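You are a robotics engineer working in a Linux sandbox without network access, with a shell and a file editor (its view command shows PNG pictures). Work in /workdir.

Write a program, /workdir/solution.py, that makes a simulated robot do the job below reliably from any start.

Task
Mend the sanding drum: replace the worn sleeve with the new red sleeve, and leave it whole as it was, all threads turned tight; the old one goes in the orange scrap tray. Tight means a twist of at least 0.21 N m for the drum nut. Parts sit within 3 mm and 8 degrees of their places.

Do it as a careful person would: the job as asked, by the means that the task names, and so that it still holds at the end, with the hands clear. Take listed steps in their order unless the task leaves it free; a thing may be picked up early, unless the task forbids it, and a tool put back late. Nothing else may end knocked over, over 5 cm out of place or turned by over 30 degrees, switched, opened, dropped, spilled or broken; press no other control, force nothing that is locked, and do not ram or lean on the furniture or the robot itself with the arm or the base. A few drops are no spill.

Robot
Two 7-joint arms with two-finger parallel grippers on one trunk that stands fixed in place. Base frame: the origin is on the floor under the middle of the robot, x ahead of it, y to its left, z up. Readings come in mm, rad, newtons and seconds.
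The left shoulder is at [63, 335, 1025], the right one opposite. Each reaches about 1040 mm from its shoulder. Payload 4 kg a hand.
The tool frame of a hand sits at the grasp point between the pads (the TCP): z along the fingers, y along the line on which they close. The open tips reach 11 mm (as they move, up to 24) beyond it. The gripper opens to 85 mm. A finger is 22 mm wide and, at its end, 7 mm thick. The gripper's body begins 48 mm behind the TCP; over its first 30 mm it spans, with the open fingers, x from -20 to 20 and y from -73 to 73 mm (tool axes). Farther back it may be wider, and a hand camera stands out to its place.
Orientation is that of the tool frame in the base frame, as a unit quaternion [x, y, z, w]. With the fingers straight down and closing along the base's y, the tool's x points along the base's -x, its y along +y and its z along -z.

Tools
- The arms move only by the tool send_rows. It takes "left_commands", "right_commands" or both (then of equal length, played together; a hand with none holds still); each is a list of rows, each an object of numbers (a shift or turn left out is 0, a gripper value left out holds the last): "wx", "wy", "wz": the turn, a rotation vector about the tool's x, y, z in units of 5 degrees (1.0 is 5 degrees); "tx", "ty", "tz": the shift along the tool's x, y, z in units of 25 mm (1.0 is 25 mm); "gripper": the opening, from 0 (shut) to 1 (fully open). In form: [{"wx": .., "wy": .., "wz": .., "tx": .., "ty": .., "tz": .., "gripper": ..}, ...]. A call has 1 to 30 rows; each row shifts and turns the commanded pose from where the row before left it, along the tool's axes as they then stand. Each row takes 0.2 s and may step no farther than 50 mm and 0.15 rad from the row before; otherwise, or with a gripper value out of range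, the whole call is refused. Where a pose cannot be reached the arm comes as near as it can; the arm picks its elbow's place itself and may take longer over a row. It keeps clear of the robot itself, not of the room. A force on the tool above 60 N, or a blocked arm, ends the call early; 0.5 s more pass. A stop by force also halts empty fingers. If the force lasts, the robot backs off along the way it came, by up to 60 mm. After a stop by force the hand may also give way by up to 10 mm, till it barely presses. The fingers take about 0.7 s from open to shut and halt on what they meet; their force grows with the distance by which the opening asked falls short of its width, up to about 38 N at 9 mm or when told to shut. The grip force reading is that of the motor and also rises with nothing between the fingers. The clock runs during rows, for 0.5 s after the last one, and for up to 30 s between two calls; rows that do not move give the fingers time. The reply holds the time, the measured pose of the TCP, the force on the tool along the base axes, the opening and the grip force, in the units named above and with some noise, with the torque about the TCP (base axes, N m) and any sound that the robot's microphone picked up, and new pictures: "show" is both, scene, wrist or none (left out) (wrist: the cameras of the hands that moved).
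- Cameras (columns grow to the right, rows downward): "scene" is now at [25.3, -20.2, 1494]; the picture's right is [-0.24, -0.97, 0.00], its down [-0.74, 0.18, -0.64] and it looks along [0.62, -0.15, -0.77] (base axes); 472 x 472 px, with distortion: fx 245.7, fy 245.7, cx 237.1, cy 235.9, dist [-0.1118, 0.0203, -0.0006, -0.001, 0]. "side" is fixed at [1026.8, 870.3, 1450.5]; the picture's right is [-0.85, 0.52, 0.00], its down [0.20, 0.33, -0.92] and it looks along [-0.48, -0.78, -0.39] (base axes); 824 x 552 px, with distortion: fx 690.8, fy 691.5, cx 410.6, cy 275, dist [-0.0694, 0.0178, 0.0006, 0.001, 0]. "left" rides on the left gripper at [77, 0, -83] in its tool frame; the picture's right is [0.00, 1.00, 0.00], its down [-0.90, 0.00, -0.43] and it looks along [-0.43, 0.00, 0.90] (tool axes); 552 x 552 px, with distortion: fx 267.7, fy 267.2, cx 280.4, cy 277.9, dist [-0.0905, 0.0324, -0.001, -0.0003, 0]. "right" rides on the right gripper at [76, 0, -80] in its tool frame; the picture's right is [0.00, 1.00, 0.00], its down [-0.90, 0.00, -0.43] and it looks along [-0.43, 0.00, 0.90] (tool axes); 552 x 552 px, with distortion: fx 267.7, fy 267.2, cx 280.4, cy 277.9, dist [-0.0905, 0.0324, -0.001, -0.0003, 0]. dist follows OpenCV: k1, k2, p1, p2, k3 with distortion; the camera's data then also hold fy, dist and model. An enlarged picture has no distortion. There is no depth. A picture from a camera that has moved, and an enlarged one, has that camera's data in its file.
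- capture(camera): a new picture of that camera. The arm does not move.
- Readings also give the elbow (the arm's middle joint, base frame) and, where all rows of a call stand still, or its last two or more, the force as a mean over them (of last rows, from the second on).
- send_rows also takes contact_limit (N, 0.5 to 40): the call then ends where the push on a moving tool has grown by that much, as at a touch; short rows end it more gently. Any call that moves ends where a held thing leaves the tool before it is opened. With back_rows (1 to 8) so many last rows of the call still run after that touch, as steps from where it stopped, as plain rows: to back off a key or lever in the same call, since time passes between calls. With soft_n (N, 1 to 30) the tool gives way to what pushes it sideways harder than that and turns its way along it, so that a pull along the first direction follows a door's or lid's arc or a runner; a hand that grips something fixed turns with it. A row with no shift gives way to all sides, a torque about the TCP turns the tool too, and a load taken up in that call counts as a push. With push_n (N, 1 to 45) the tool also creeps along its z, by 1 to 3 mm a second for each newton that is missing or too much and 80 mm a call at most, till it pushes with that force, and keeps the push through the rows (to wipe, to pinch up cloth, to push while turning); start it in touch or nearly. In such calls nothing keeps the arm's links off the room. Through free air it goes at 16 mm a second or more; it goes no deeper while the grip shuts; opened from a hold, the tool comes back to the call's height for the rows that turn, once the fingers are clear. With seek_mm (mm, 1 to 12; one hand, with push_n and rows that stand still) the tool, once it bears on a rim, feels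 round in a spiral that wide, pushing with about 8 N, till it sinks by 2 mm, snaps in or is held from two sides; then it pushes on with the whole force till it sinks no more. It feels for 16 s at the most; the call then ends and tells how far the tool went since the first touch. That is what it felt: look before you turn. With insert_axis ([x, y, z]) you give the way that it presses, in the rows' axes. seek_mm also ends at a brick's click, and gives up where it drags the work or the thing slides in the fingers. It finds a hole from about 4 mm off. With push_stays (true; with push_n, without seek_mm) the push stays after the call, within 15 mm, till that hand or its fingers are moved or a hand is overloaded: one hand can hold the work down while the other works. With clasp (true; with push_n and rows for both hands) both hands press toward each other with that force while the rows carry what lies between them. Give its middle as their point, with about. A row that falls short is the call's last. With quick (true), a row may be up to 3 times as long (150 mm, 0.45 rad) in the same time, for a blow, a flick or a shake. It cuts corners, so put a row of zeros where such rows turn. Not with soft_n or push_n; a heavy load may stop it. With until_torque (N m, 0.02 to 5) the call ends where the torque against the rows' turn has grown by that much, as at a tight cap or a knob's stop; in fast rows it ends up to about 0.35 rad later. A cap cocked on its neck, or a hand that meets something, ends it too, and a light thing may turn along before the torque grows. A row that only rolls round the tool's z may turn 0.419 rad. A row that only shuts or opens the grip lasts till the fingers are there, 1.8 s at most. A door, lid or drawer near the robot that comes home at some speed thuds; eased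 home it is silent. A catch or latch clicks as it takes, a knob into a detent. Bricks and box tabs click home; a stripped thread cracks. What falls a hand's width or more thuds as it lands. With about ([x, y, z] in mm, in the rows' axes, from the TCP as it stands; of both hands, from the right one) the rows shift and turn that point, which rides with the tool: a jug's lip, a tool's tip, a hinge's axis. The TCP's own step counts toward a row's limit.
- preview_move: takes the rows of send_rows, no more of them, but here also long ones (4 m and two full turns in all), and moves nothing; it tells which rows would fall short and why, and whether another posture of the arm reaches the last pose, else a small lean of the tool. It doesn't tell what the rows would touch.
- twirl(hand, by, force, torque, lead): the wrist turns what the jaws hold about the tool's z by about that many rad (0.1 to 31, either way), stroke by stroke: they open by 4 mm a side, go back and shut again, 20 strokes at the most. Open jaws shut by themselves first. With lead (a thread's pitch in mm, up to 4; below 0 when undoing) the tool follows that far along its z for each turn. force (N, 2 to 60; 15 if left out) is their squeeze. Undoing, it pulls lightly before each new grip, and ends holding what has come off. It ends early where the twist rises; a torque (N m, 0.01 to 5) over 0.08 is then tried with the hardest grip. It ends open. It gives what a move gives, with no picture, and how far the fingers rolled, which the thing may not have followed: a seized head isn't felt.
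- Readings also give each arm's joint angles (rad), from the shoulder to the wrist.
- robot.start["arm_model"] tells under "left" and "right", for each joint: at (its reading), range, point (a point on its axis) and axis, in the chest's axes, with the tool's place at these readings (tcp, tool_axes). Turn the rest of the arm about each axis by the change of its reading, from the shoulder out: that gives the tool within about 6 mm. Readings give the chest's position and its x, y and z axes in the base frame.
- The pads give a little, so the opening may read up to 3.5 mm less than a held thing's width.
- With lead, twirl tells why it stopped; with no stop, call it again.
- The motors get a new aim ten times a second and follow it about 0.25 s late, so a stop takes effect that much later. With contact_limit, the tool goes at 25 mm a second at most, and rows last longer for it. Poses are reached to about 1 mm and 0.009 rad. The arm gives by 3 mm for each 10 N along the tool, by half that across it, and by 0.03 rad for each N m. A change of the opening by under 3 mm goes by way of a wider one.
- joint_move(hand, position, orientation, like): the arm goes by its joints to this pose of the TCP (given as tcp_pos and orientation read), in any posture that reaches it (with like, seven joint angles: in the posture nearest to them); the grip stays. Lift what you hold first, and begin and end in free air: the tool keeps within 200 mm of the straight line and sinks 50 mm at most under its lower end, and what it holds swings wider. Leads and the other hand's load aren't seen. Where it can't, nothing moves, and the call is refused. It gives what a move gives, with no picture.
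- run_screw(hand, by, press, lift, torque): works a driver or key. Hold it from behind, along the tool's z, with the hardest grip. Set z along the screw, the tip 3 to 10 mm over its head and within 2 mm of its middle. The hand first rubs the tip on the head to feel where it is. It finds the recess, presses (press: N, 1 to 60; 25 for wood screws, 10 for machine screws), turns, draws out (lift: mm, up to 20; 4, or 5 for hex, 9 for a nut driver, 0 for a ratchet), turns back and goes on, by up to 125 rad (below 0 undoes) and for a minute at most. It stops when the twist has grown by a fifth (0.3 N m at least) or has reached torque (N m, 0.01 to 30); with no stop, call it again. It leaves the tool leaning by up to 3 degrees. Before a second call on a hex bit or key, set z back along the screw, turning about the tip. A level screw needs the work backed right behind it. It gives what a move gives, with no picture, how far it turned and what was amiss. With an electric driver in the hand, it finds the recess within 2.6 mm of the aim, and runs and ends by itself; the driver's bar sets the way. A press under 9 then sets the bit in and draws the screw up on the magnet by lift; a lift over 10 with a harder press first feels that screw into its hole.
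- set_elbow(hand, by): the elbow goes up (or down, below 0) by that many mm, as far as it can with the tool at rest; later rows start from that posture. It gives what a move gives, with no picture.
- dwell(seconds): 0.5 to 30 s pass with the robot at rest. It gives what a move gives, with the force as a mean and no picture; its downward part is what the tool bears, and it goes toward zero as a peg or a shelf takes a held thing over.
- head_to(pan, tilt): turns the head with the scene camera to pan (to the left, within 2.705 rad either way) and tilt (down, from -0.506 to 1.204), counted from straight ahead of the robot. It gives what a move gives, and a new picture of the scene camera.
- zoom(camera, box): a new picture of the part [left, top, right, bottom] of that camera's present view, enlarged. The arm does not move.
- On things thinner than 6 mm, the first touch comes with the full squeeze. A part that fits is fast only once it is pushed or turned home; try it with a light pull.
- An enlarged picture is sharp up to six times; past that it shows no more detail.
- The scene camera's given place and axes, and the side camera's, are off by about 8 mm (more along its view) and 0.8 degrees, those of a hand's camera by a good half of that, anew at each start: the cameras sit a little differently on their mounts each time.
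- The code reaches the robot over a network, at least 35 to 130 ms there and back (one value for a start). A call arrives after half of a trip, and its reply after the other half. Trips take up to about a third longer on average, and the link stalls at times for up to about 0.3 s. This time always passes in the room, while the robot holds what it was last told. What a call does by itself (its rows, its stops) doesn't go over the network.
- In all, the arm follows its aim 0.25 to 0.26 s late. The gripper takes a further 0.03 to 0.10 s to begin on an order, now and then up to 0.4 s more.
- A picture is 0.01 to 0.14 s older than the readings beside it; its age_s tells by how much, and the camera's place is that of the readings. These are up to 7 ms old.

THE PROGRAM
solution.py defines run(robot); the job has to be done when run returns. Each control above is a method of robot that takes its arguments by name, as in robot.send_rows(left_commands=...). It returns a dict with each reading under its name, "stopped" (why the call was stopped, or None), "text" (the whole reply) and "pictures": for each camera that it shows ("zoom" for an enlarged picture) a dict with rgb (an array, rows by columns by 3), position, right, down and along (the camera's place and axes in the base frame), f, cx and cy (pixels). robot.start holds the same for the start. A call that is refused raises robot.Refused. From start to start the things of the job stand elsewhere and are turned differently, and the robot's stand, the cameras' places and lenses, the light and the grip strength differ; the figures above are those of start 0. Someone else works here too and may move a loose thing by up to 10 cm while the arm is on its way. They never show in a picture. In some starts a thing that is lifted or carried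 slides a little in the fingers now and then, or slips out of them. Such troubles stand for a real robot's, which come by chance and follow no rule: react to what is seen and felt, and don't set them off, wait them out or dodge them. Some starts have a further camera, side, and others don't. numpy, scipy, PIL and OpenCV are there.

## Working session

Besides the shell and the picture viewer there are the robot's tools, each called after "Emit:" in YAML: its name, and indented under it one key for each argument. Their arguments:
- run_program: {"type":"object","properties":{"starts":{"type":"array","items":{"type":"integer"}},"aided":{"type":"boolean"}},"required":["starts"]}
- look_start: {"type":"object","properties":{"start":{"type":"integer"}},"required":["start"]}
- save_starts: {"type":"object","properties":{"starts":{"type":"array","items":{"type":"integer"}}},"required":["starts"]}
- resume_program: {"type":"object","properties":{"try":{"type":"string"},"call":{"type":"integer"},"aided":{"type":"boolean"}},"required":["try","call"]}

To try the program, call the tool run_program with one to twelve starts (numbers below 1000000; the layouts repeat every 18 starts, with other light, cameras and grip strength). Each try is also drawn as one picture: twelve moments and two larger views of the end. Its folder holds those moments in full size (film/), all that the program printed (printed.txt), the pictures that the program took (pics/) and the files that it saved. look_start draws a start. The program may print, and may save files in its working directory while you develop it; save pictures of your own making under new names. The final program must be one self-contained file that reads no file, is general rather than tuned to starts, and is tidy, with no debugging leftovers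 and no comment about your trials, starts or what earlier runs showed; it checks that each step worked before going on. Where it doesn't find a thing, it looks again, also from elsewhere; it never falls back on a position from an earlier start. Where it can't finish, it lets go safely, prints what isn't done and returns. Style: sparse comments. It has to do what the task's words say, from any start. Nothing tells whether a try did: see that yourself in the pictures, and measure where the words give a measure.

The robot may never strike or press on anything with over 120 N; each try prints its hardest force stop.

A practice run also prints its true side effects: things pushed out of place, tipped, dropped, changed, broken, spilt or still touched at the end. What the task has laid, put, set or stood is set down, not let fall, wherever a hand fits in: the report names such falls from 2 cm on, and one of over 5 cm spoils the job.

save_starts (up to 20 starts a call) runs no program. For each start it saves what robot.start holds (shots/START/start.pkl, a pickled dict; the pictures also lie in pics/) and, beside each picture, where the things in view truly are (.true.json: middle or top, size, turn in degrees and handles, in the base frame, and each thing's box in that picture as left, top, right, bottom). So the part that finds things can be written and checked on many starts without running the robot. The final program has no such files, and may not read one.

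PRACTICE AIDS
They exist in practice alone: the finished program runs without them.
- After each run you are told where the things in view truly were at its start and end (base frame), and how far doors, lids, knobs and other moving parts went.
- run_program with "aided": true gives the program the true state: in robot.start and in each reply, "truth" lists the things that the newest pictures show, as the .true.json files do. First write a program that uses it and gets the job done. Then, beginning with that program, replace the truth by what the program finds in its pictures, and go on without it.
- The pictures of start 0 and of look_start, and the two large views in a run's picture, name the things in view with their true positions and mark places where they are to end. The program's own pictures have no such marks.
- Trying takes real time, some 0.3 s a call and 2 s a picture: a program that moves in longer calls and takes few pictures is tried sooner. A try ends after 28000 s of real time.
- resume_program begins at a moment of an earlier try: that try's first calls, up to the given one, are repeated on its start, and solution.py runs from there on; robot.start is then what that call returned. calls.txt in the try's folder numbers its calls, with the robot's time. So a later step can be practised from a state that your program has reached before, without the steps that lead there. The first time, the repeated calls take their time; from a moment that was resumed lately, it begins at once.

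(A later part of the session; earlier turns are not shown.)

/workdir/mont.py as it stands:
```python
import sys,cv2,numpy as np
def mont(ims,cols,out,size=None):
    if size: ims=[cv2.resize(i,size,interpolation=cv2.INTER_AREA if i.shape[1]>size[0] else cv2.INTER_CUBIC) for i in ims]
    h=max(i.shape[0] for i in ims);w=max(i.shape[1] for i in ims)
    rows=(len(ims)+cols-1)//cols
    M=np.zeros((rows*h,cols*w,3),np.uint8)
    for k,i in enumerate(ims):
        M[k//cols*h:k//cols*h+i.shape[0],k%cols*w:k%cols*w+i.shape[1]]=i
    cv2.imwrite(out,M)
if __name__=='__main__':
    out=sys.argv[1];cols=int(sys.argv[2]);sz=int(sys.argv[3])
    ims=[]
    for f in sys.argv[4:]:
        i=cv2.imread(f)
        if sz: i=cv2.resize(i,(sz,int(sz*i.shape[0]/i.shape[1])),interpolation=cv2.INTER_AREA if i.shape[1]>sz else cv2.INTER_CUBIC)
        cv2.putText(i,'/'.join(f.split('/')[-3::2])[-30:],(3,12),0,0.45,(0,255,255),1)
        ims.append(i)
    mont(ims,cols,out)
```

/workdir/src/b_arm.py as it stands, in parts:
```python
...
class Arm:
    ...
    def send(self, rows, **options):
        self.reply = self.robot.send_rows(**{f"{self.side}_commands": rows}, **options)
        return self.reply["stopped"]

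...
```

```bash
cd /workdir; cut -c1-230 runs/008_start0/log.txt | head -135 | sed 's/send_rows //'
```

```text
[1 3s] 0r  [407.9, -212.3, 1166.3] F[0.1, 0.3, 1.0] M[0.0, 0.02, 0.01] w85.0 g0.0 q7 2.674  
[2 5s] 7r  [500.3, -50.5, 1166.7] F[0.3, 0.5, -0.3] M[0.05, 0.01, 0.0] w85.0 g0.1 q7 2.363  
[3 5s] capture  |new red sleeve [426.0, 37.0, 823.0] t0 y-143.0 |blue parting ring [583.0, -11.0, 879.0] t0 y135.0 |yellow sleeve [583.0, -11.0, 896.0] t0 y135.0 |pressure plate [583.0, -11.0, 913.0] t0 y135.0 |drum nut [583.0, -1
[4 5s] zoom 
[5 17s] 5r  [584.6, -11.7, 1030.9] F[0.5, 0.0, 1.4] M[-0.02, 0.02, -0.02] w85.0 g0.1 q7 2.391  
[6 18s] 1r  [584.6, -11.8, 1029.5] F[-1.0, -1.4, -0.4] M[0.0, -0.01, -0.06] w85.0 g0.1 q7 2.388  
[7 19s] 2r  [583.3, -11.4, 1011.3] F[-0.1, -0.4, -0.3] M[0.0, 0.01, 0.01] w85.0 g0.1 q7 2.37  
[8 19s] zoom  |prop hilt [792.0, 62.0, 818.0] t90 y138.0 |paste wax tin lid [849.0, 156.0, 830.0] t0 y135.0 |paste wax tin [849.0, 156.0, 816.0] t0 y135.0 |wooden mallet [764.0, 354.0, 829.0] t0 y-139.0
[9 21s] 3r  [623.2, -12.9, 958.8] F[0.7, -0.5, -0.3] M[-0.01, -0.03, 0.01] w85.0 g0.0 q7 2.424  
[10 21s] zoom  |wood screw [1011.0, 65.0, 805.0] t87 y-132.0
[11 23s] 3r  [583.5, -12.4, 949.4] F[-0.7, -0.2, -0.2] M[0.0, -0.04, 0.03] w85.0 g0.0 q7 2.332  
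[12 23s] zoom 
[13 27s] 6r  [584.7, -11.7, 947.4] F[-0.1, -0.3, 0.2] M[-0.01, -0.01, -0.01] w85.0 g0.1 q7 0.614  
[14 28s] 2r  [584.9, -12.2, 947.6] F[0.1, -0.5, 0.0] M[0.01, -0.02, 0.05] w85.0 g0.0 q7 0.62  
[15 28s] zoom 
[16 30s] 3r  [550.7, -36.7, 955.4] F[0.8, 0.2, -0.2] M[-0.02, 0.03, -0.02] w85.0 g0.0 q7 0.695  
[17 30s] zoom 
[18 33s] 3r  [580.5, -11.5, 1007.1] F[-0.8, -0.3, 0.2] M[0.0, 0.0, 0.01] w85.0 g0.0 q7 0.562  
[19 33s] zoom 
[20 37s] 6r  [580.4, -10.9, 1006.4] F[0.0, -0.6, 0.4] M[-0.01, -0.02, 0.05] w85.0 g0.0 q7 -1.777  
[21 38s] 2r  [579.2, -11.9, 1004.6] F[0.4, -0.4, 0.0] M[-0.05, 0.01, 0.0] w85.0 g0.0 q7 -1.765  
[22 38s] zoom 
[23 41s] 3r  [590.1, 27.8, 957.1] F[0.3, 0.0, 1.0] M[-0.01, 0.01, 0.0] w85.0 g0.1 q7 -1.857  
[24 41s] zoom 
[25 43s] 3r  [583.7, -10.0, 945.7] F[0.3, 0.4, -0.9] M[-0.05, 0.05, 0.0] w85.0 g0.1 q7 -1.709  
[26 43s] zoom 
[27 46s] 4r  [583.2, -11.9, 954.6] F[-0.3, 1.2, 0.8] M[0.0, 0.01, 0.03] w0.1 g30.7 q7 -1.716  
[28 48s] 20r {'contact_limit': 3} [583.5, -11.6, 954.6] F[0.8, 0.3, -0.1] M[-0.07, 0.01, 0.04] w0.1 g30.0 q7 -1.719 stopped in row 4 (right hand): the force on the tool changed by as much as was asked; the commanded pose
[28 48s] >> calibrated [583.61 -10.67 931.05] [0.27 0.13 0.05 0.08 0.08 0.13 0.17 0.27 0.12] [  2.43   4.99 -13.74   0.    -0.01  -0.  ] [-0.73  0.01  0.05]
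[29 48s] 1r  [582.6, -10.8, 963.0] F[-0.1, 0.2, -0.4] M[0.03, 0.03, -0.02] w0.1 g30.6 q7 -1.728  
[30 50s] 1r  [582.9, -10.3, 962.6] F[0.3, 0.0, 0.0] M[-0.01, 0.0, 0.04] w46.5 g0.1 q7 -1.728  
[31 51s] 3r  [582.9, -11.6, 962.6] F[0.0, -0.7, 0.3] M[0.01, 0.05, 0.01] w46.5 g0.0 q7 -2.827  
[32 52s] 1r  [584.1, -10.3, 958.3] F[0.0, 0.5, -0.3] M[0.0, 0.01, -0.04] w46.5 g0.1 q7 -2.824  
[33 54s] 4r {'contact_limit': 5} [584.0, -10.7, 942.9] F[0.1, -0.5, 0.0] M[0.01, 0.05, -0.01] w46.5 g0.0 q7 -2.808  
[34 55s] 1r  [583.8, -10.6, 942.9] F[-0.6, 0.2, 0.5] M[0.0, 0.01, 0.02] w30.1 g37.9 q7 -2.81  
[34 55s] >> grip drum nut [ 0.19  0.07 -0.26] 30.1 [-0.6  0.2  0.5]
[35 56s] 2r {'until_torque': 0.45} [583.8, -10.5, 942.9] F[1.1, 0.9, -0.8] M[0.02, 0.01, -0.01] w30.1 g37.7 q7 -2.763  
[36 57s] 3r  [583.8, -10.5, 942.9] F[0.7, 0.1, -0.4] M[0.01, -0.01, -0.05] w30.1 g38.0 q7 -2.763  
[36 57s] >> break -5.922 None -0.050
[37 59s] 2r {'until_torque': 0.45} [583.8, -10.3, 943.0] F[-0.2, 0.2, -1.2] M[-0.01, -0.02, 0.02] w30.1 g37.3 q7 -2.712  
[38 60s] 3r  [583.8, -10.3, 943.5] F[-0.1, -0.1, -1.5] M[-0.02, 0.01, 0.06] w30.1 g38.2 q7 -2.714  
[38 60s] >> break -5.872 None 0.060
[39 61s] 2r {'until_torque': 0.45} [583.5, -10.1, 943.6] F[2.1, 0.4, -0.4] M[-0.08, -0.05, -0.07] w30.1 g37.8 q7 -2.669  
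[40 62s] 3r  [583.4, -10.0, 943.5] F[2.1, 0.0, -1.2] M[-0.1, -0.08, -0.05] w30.1 g38.0 q7 -2.669  
[40 62s] >> break -5.822 None -0.050
[41 63s] 2r {'until_torque': 0.45} [583.6, -10.1, 943.6] F[0.7, 0.2, -0.1] M[-0.08, -0.05, -0.15] w30.1 g37.7 q7 -2.618  
[42 64s] 3r  [583.6, -10.2, 943.7] F[0.1, -0.4, -0.3] M[-0.03, -0.01, -0.14] w30.1 g37.5 q7 -2.616  
[42 64s] >> break -5.772 None -0.140
[43 65s] 2r {'until_torque': 0.45} [583.8, -10.3, 943.8] F[0.4, 0.2, 0.6] M[-0.03, 0.04, -0.14] w30.1 g37.8 q7 -2.569  
[44 66s] 3r  [583.8, -10.3, 944.0] F[0.0, 0.0, 0.0] M[-0.01, 0.0, -0.08] w30.1 g37.7 q7 -2.569  
[44 66s] >> break -5.722 None -0.080
[45 68s] 2r {'until_torque': 0.45} [583.8, -10.4, 944.2] F[0.3, 0.2, 2.4] M[0.07, 0.02, -0.14] w30.1 g38.0 q7 -2.52  
[46 69s] 3r  [583.8, -10.4, 944.1] F[-0.6, 0.3, 1.7] M[0.0, -0.01, -0.1] w30.1 g37.8 q7 -2.522  
[46 69s] >> break -5.672 None -0.100
[47 70s] 2r {'until_torque': 0.45} [583.8, -10.4, 943.9] F[0.7, 0.3, 0.5] M[0.04, -0.04, -0.1] w30.1 g37.8 q7 -2.475  
[48 71s] 3r  [583.7, -10.4, 943.9] F[-0.2, 0.6, 0.3] M[-0.01, 0.01, -0.11] w30.1 g38.0 q7 -2.475  
[48 71s] >> break -5.622 None -0.110
[49 72s] 2r {'until_torque': 0.45} [583.8, -10.4, 943.9] F[1.2, 0.2, 1.7] M[0.05, -0.07, -0.15] w30.1 g37.5 q7 -2.426  
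[50 74s] 3r  [583.7, -10.4, 943.7] F[-0.4, -0.5, 1.3] M[-0.04, 0.04, -0.06] w30.1 g38.1 q7 -2.426  
[50 74s] >> break -5.572 None -0.060
[51 79s] 13r {'until_torque': 0.4} [584.3, -10.7, 943.7] F[-1.5, -0.7, -2.9] M[0.06, 0.02, -0.02] w30.1 g37.7 q7 1.934  
[51 79s] >> stroke None [ 0.69 -0.03  0.54] [-1.5 -0.7 -2.9] [ 0.06  0.02 -0.02]
[52 80s] 3r  [584.4, -10.7, 943.6] F[-1.4, -0.1, -2.0] M[0.06, 0.01, 0.0] w30.1 g37.9 q7 1.932  
[53 81s] 5r  [584.4, -10.7, 943.7] F[-0.9, -0.2, -4.7] M[0.09, -0.03, 0.0] w30.1 g37.6 q7 1.932  
[53 81s] >> pull -2.000 -4.700 [ 0.09 -0.03  0.  ]
[54 82s] 1r  [584.4, -10.7, 943.7] F[-1.1, -0.9, -2.8] M[0.03, 0.04, -0.05] w30.1 g38.4 q7 1.93  
[55 83s] 1r  [584.2, -10.5, 944.6] F[-0.6, -0.2, 0.0] M[-0.01, 0.02, 0.01] w39.1 g0.0 q7 1.939  
[56 89s] 14r  [583.4, -10.2, 944.0] F[-0.2, 0.1, 0.6] M[0.01, -0.03, 0.05] w39.1 g0.0 q7 -2.852  
[57 90s] 1r  [583.7, -10.5, 944.5] F[0.7, -0.7, 1.3] M[-0.06, -0.04, 0.02] w29.4 g37.6 q7 -2.855  
[57 90s] >> regrip [0.09 0.17 0.2 ] [ 0.7 -0.7  1.3]
[58 96s] 14r {'until_torque': 0.4} [583.8, -10.5, 945.5] F[-1.7, -0.6, -0.1] M[-0.11, 0.06, -0.06] w29.4 g37.8 q7 1.958  
[58 96s] >> stroke None [0.19 0.17 1.2 ] [-1.7 -0.6 -0.1] [-0.11  0.06 -0.06]
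[59 97s] 3r  [583.6, -10.3, 945.5] F[-0.9, -2.4, 0.2] M[-0.1, 0.04, 0.01] w29.4 g37.8 q7 1.957  
[60 99s] 5r  [583.6, -10.4, 945.6] F[0.0, -0.3, -4.8] M[-0.08, -0.01, -0.02] w29.4 g38.4 q7 1.957  
[60 99s] >> pull 0.200 -4.800 [-0.08 -0.01 -0.02]
[61 99s] 1r  [583.6, -10.5, 945.5] F[0.2, -1.0, -1.1] M[-0.07, 0.02, 0.03] w29.4 g37.7 q7 1.957  
[62 100s] 1r  [583.6, -10.5, 945.7] F[0.1, 0.2, 0.0] M[0.04, -0.02, 0.01] w39.1 g0.1 q7 1.957  
[63 106s] 14r  [583.6, -10.9, 945.7] F[0.2, -0.7, -0.4] M[0.04, 0.05, 0.02] w39.1 g0.2 q7 -2.852  
[64 107s] 1r  [583.5, -10.7, 945.3] F[-0.5, 0.4, -0.2] M[0.0, -0.02, -0.01] w30.2 g38.0 q7 -2.852  
[64 107s] >> regrip [-0.11 -0.03 -0.13] [-0.5  0.4 -0.2]
[65 113s] 14r {'until_torque': 0.4} [583.7, -10.8, 946.4] F[-0.9, -0.3, -0.4] M[0.0, -0.06, 0.01] w30.2 g37.4 q7 1.922  
[65 113s] >> stroke None [ 0.09 -0.13  0.97] [-0.9 -0.3 -0.4] [ 0.   -0.06  0.01]
[66 114s] 3r  [583.7, -10.9, 946.4] F[-0.3, 0.4, -1.1] M[-0.03, -0.01, -0.03] w30.2 g38.1 q7 1.922  
[67 116s] 5r  [583.8, -10.9, 946.4] F[0.1, -0.1, -3.7] M[0.03, -0.01, -0.05] w30.2 g38.2 q7 1.922  
[67 116s] >> pull -1.100 -3.700 [ 0.03 -0.01 -0.05]
[68 116s] 1r  [583.8, -10.9, 946.4] F[-0.2, -0.6, 0.4] M[-0.02, -0.03, -0.02] w30.2 g37.7 q7 1.922  
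[69 117s] 1r  [583.8, -10.7, 945.9] F[-0.6, 0.6, -0.8] M[0.0, 0.0, 0.0] w38.9 g0.1 q7 1.922  
[70 123s] 14r  [584.1, -11.3, 946.0] F[0.2, 0.0, 0.8] M[-0.02, 0.02, 0.0] w38.9 g0.0 q7 -2.854  
[71 124s] 1r  [582.9, -9.1, 946.2] F[0.0, 0.2, 0.6] M[0.02, -0.01, 0.01] w38.9 g0.0 q7 -2.855  
[72 124s] 1r  [583.7, -11.4, 946.2] F[-0.2, -0.6, -0.3] M[0.02, -0.03, 0.0] w38.9 g0.0 q7 -2.85  
[73 126s] 1r  [583.6, -11.0, 946.5] F[-0.6, -0.6, 0.2] M[0.02, -0.01, 0.0] w29.3 g38.0 q7 -2.85  
[73 126s] >> regrip [-0.01 -0.33 -0.07] [-0.6 -0.6  0.2]
[74 131s] 14r {'until_torque': 0.4} [584.1, -11.3, 947.8] F[0.3, 0.8, -4.2] M[0.05, -0.12, 0.0] w29.3 g37.6 q7 1.897  
[74 131s] >> stroke None [ 0.49 -0.63  1.23] [ 0.3  0.8 -4.2] [ 0.05 -0.12  0.  ]
[75 132s] 3r  [583.9, -11.0, 947.8] F[0.4, -0.4, -3.2] M[0.03, -0.11, -0.05] w29.3 g37.6 q7 1.894  
[76 134s] 5r  [584.0, -11.0, 947.8] F[0.5, -0.3, -6.4] M[0.03, -0.06, -0.07] w29.3 g38.6 q7 1.895  
[76 134s] >> pull -3.200 -6.400 [ 0.03 -0.06 -0.07]
[77 135s] 1r  [584.0, -11.0, 947.8] F[0.1, -1.1, -2.2] M[-0.01, -0.05, -0.04] w29.3 g38.0 q7 1.895  
[78 136s] 1r  [584.1, -11.0, 948.0] F[0.0, 1.0, 0.3] M[-0.02, -0.03, -0.02] w39.7 g0.0 q7 1.895  
[79 141s] 14r  [584.2, -11.5, 948.1] F[0.5, 1.0, -0.7] M[-0.01, 0.02, -0.05] w39.7 g0.0 q7 -2.861  
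[80 142s] 1r  [584.1, -10.9, 948.1] F[0.4, -0.4, 0.2] M[-0.01, -0.02, 0.0] w39.7 g0.0 q7 -2.859  
[81 143s] 1r  [582.9, -9.7, 947.9] F[0.8, 0.5, -1.0] M[0.05, -0.04, 0.03] w39.7 g0.0 q7 -2.859  
[82 144s] 1r  [582.5, -10.8, 947.4] F[-0.3, -1.4, -0.1] M[-0.05, 0.01, -0.02] w30.0 g37.5 q7 -2.859  
[82 144s] >> regrip [-1.11 -0.13 -0.3 ] [-0.3 -1.4 -0.1]
[83 150s] 14r {'until_torque': 0.4} [582.7, -10.5, 948.7] F[-0.5, 0.1, 0.6] M[0.01, 0.04, -0.02] w30.0 g37.2 q7 1.89  
[83 150s] >> stroke None [-0.91  0.17  1.  ] [-0.5  0.1  0.6] [ 0.01  0.04 -0.02]
[84 151s] 3r  [582.6, -10.4, 948.7] F[0.2, 0.4, -0.1] M[0.06, -0.03, -0.03] w30.0 g37.8 q7 1.888  
[85 152s] 5r  [582.7, -10.5, 948.7] F[0.7, 0.6, -5.3] M[0.04, 0.02, -0.04] w30.0 g37.7 q7 1.888  
[85 152s] >> pull -0.100 -5.300 [ 0.04  0.02 -0.04]
[86 153s] 1r  [582.7, -10.5, 948.7] F[-0.2, -0.4, -0.1] M[0.02, 0.01, -0.04] w30.0 g38.2 q7 1.888  
[87 154s] 1r  [581.8, -10.3, 948.2] F[0.1, 0.1, -0.2] M[-0.05, 0.01, 0.01] w38.7 g0.0 q7 1.887  
[88 160s] 14r  [582.8, -10.2, 948.5] F[0.3, 0.0, -0.3] M[-0.04, 0.02, 0.01] w38.7 g0.2 q7 -2.861  
[89 160s] 1r  [584.0, -10.6, 949.1] F[-0.3, -0.2, -0.5] M[-0.03, -0.03, 0.0] w38.7 g0.1 q7 -2.859  
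[90 162s] 1r  [584.1, -10.6, 949.0] F[0.1, 0.9, 0.3] M[-0.01, -0.03, -0.02] w29.6 g38.1 q7 -2.868  
[90 162s] >> regrip [0.49 0.07 0.16] [0.1 0.9 0.3]
[91 167s] 14r {'until_torque': 0.4} [583.9, -10.4, 950.1] F[0.8, -0.3, -0.1] M[-0.04, 0.02, 0.01] w29.6 g37.2 q7 1.962  
[91 167s] >> stroke None [0.29 0.27 1.26] [ 0.8 -0.3 -0.1] [-0.04  0.02  0.01]
[92 168s] 3r  [583.8, -10.4, 950.1] F[0.6, -1.0, -0.1] M[-0.02, 0.04, 0.02] w29.6 g38.3 q7 1.958  
[93 170s] 5r  [583.8, -10.4, 950.2] F[0.2, 0.1, -5.3] M[0.02, 0.01, 0.01] w29.6 g37.5 q7 1.96  
[93 170s] >> pull -0.100 -5.300 [0.02 0.01 0.01]
[94 171s] 1r  [583.9, -10.4, 950.1] F[-0.5, -0.2, -1.8] M[-0.03, 0.08, -0.02] w29.6 g37.7 q7 1.96  
[95 172s] 1r  [583.9, -10.3, 950.3] F[0.9, -0.1, 0.2] M[0.01, 0.01, 0.02] w39.4 g0.2 q7 1.96  
[96 177s] 14r  [584.4, -10.5, 949.5] F[-0.2, 0.0, 0.1] M[0.0, 0.04, 0.01] w39.4 g0.0 q7 -2.871  
[97 178s] 1r  [583.1, -10.7, 949.5] F[-0.5, -0.3, -0.6] M[0.0, 0.04, 0.0] w39.4 g0.0 q7 -2.862  
[98 179s] 1r  [583.3, -10.0, 950.6] F[0.1, -1.4, 0.2] M[-0.01, 0.0, -0.01] w39.4 g0.0 q7 -2.868  
[99 180s] 1r  [583.4, -10.0, 950.7] F[0.1, 0.4, -0.4] M[-0.01, 0.04, 0.01] w29.9 g38.2 q7 -2.868  
[99 180s] >> regrip [-0.21  0.67  0.72] [ 0.1  0.4 -0.4]
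[100 186s] 14r {'until_torque': 0.4} [583.6, -10.9, 952.5] F[1.3, -0.2, -1.0] M[0.0, 0.04, -0.01] w29.9 g38.4 q7 1.963  
[100 186s] >> stroke None [-0.01 -0.23  2.52] [ 1.3 -0.2 -1. ] [ 0.    0.04 -0.01]
[101 187s] 3r  [583.3, -10.6, 952.0] F[-0.3, 0.1, 0.1] M[-0.01, 0.03, 0.0] w29.9 g37.7 q7 1.962  
[102 188s] 5r  [583.1, -10.5, 953.6] F[0.6, -0.9, -0.8] M[0.02, -0.02, -0.02] w29.9 g38.0 q7 1.963  
[102 188s] >> pull 0.100 -0.800 [ 0.02 -0.02 -0.02]
[103 190s] 4r {'contact_limit': 6} [583.3, -10.3, 969.9] F[0.0, -0.7, -0.8] M[-0.03, -0.02, 0.0] w29.9 g38.0 q7 1.979  
[104 190s] 1r  [583.0, -10.5, 980.3] F[0.1, -0.3, 0.0] M[-0.01, 0.0, -0.02] w29.9 g38.0 q7 1.986  
[105 192s] 4r  [614.1, -9.9, 1049.3] F[-0.6, 0.0, -0.2] M[-0.02, 0.02, 0.0] w29.9 g37.8 q7 2.438  
```

```bash
cd /workdir && cut -c1-200 runs/008_start0/log.txt | sed -n '136,165p' | sed 's/send_rows //'; grep -m1 "stopped in" runs/008_start0/log.txt | cut -c130-; grep -E ">>|stopped" runs/008_start7/log.txt | cut -c1-170 | head -42
```

```text
[106 192s] capture  |blue parting ring [584.0, -11.0, 879.0] t0 y143.0 |yellow sleeve [584.0, -11.0, 896.0] t0 y145.0 |pressure plate [584.0, -11.0, 913.0] t0 y146.0 |drum nut [614.0, -10.0, 1029.0] t
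[106 192s] >> tray ([ 675.61 -102.67  838.05], 0.785)
[107 193s] 2r  [614.1, -10.1, 1049.6] F[0.0, 0.5, -1.4] M[0.01, 0.01, -0.03] w29.9 g37.7 q7 2.436  
[108 193s] capture 
[109 193s] zoom 
[109 193s] >> sight red sleeve [427.64  37.32 840.05] 0.664 -5.985 False
[110 193s] zoom 
[110 193s] >> sight red sleeve [426.54  38.13 836.05] 0.726 -2.125 True
[111 196s] 2r  [614.1, -10.1, 1049.6] F[0.2, 0.7, -0.4] M[-0.01, 0.02, 0.03] w29.9 g38.5 q7 2.436  
[112 196s] capture 
[112 196s] >> spot drum nut 50.643 [529.61  87.33 810.05] 0.000
[113 198s] 6r  [528.8, 87.7, 980.9] F[0.2, -0.7, -0.6] M[0.0, 0.02, -0.01] w29.9 g38.6 q7 2.084  
[114 198s] zoom  |drum nut [529.0, 88.0, 960.0] t0 y-89.0
[114 198s] >> in hand [-1.18  0.48  1.66] [ 4.6  -2.43  0.24] 0.569
[115 199s] 4r  [526.0, 87.6, 852.3] F[-1.0, 1.3, 1.2] M[-0.04, -0.05, -0.01] w29.9 g38.1 q7 2.061  
[116 201s] 7r {'contact_limit': 4} [527.1, 87.4, 838.4] F[0.3, 0.4, 0.3] M[0.03, -0.02, 0.01] w29.9 g37.3 q7 2.058 stopped in row 5 (right hand): the force on the tool changed by as much as 
[117 202s] 5r  [525.7, 86.1, 980.7] F[0.3, -0.4, -0.9] M[0.0, 0.0, 0.0] w29.9 g37.6 q7 2.1  
[118 206s] 16r  [583.7, -10.5, 1050.5] F[0.8, 0.3, 0.7] M[0.01, 0.01, 0.0] w29.8 g38.3 q7 0.321  
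[119 206s] capture  |drum nut [584.0, -10.0, 1030.0] t0 y156.0
[119 206s] >> spot drum nut 50.643 [529.61  87.33 810.05] 0.000
[120 210s] 16r  [530.3, 87.3, 981.3] F[-0.3, -0.5, -0.4] M[-0.02, 0.05, 0.02] w29.8 g37.7 q7 2.108  
[121 210s] zoom  |drum nut [530.0, 87.0, 961.0] t1 y-84.0
[121 210s] >> in hand [-0.24  0.02  0.23] [-0.1  -1.39  0.06] 0.526
[122 212s] 4r  [527.4, 85.0, 852.0] F[0.5, 0.4, -0.3] M[-0.01, 0.02, -0.05] w29.8 g38.0 q7 2.068  
[123 213s] 7r {'contact_limit': 4} [527.0, 86.5, 837.8] F[0.2, -0.1, -0.2] M[0.04, 0.01, 0.0] w29.8 g37.9 q7 2.063 stopped in row 5 (right hand): the force on the tool changed by as much as 
[124 215s] 5r  [526.4, 86.8, 982.9] F[-0.5, 0.6, 0.3] M[-0.02, 0.05, 0.01] w29.8 g37.6 q7 2.101  
[125 222s] 30r  [582.8, -9.8, 1050.6] F[0.3, -0.8, -0.5] M[0.02, 0.0, 0.0] w29.8 g38.2 q7 -1.662  
[126 222s] 1r  [582.7, -9.8, 1050.4] F[0.3, -0.2, -1.1] M[0.01, -0.03, 0.02] w29.8 g38.2 q7 -1.662  
[127 222s] capture  |drum nut [583.0, -10.0, 1030.0] t4 y37.0
[127 222s] >> spot drum nut 49.268 [497.61 -40.67 810.05] 0.000
pped in row 4 (right hand): the force on the tool changed by as much as was asked; the commanded pose now lies on the row's line, as far along as the tool got 
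[28 48s] send_rows 20r {'contact_limit': 3} [455.2, 29.4, 954.6] F[-0.1, -0.6, 0.3] M[0.01, -0.01, 0.01] w0.0 g32.3 q7 -1.508 stopped in row 19 (right hand): the force on
[28 48s] >> calibrated [454.89  30.02 931.07] [0.22 0.13 0.22 0.13 0.15 0.19 0.17 0.25 0.1 ] [-2.57  2.03  3.4   0.01  0.    0.  ] [0.28 0.41 0.03]
[36 57s] >> grip drum nut [-0.09 -0.02  0.02] 30.0 [ 0.4 -0.2  1. ]
[38 60s] >> break -5.922 None 0.010
[40 62s] >> break -5.872 None 0.000
[42 65s] >> break -5.822 None -0.060
[44 67s] >> break -5.772 None -0.100
[46 69s] >> break -5.722 None -0.100
[48 71s] >> break -5.672 None -0.130
[50 74s] >> break -5.622 None -0.120
[52 76s] >> break -5.572 None -0.120
[53 81s] >> stroke None [-0.39  0.78  1.22] [-0.9  0.1 -1.4] [ 0.04  0.07 -0.03]
[55 84s] >> pull -1.500 -2.900 [ 0.02 -0.02  0.  ]
[60 93s] >> regrip [-0.29 -0.12  0.59] [0.3 0.4 0.8]
[61 98s] >> stroke None [-0.09 -0.52  1.79] [-0.5  1.1 -1.7] [ 0.06 -0.13  0.  ]
[63 101s] >> pull -1.200 -5.300 [ 0.05 -0.14 -0.01]
[69 111s] >> regrip [-0.69 -0.02  0.55] [ 0.5 -0.6  0.6]
[70 116s] >> stroke None [-0.09 -0.52  1.55] [-2.1 -0.1 -2.3] [-0.05  0.03 -0.04]
[72 119s] >> pull -0.600 -5.300 [ 0.03 -0.06 -0.05]
[78 130s] >> regrip [-0.29 -0.12 -0.38] [-0.7  0.5  0.7]
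[79 135s] >> stroke None [0.11 0.18 0.82] [-0.2  0.  -0.5] [-0.01 -0.01 -0.06]
[81 138s] >> pull -0.300 -7.200 [ 0.02 -0.04 -0.01]
[87 148s] >> regrip [-0.09 -0.42  0.18] [0.  0.5 0.1]
[88 154s] >> stroke None [ 0.01 -0.32  1.18] [ 0.7 -0.5 -2.1] [ 0.04  0.01 -0.02]
[90 156s] >> pull -1.300 -8.900 [ 0.03 -0.03  0.  ]
[95 165s] >> regrip [-0.09  0.38 -0.15] [-0.1  0.5 -0.4]
[96 171s] >> stroke None [0.01 0.38 0.75] [ 2.4  1.  -0.4] [-0.01 -0.09 -0.01]
[98 174s] >> pull -1.100 -3.800 [ 0.07 -0.18 -0.11]
[104 184s] >> regrip [-0.29 -0.42  0.71] [ 0.3 -0.6  0.7]
[105 189s] >> stroke None [0.51 0.38 2.01] [-0.9 -0.1 -1.1] [ 0.01  0.02 -0.02]
[107 192s] >> pull -1.200 -1.300 [ 0.01 -0.03  0.05]
[111 195s] >> tray ([ 454.89 -103.98  838.07], 0.000)
[114 196s] >> sight red sleeve [467.5  125.29 836.07] 0.997 0.150 True
[116 199s] >> spot drum nut 51.179 [360.89  32.02 810.07] 0.000
[118 201s] >> in hand [0.13 0.68 2.81] [-1.8  -7.23  0.52] 0.473
[120 204s] send_rows 7r {'contact_limit': 4} [361.3, 30.4, 839.1] F[0.4, 0.1, 0.8] M[0.0, -0.02, -0.02] w30.3 g39.7 q7 1.367 stopped in row 5 (right hand): the force on t
[123 210s] >> spot drum nut 51.179 [360.89  32.02 810.07] 0.000
[125 214s] >> in hand [ 0.55  0.15 -0.67] [-0.65 -1.77  0.29] 0.461
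[127 217s] send_rows 7r {'contact_limit': 4} [361.1, 28.5, 839.3] F[1.5, 0.0, 1.3] M[-0.01, 0.02, 0.0] w30.3 g40.0 q7 1.374 stopped in row 5 (right hand): the force on th
[130 226s] >> spot drum nut 49.697 [368.89   0.02 810.07] 0.524
[133 234s] >> in hand [0.65 0.35 2.04] [ 0.23  3.23 -0.44] 0.505
[135 237s] send_rows 7r {'contact_limit': 4} [372.3, -0.5, 840.3] F[0.4, -1.5, 0.3] M[0.04, -0.01, 0.02] w29.6 g39.9 q7 1.812 stopped in row 5 (right hand): the force on 
```

```bash
cd /workdir && python mont.py v/a.png 4 450 runs/008_start0/f00{04,08,10,12,15,22,26}.jpg runs/008_start0/f0110.jpg runs/008_start0/f0114.jpg runs/008_start7/f0114.jpg runs/008_start7/f0118.jpg runs/008_start7/f0012.jpg
```

```text
(no output)
```

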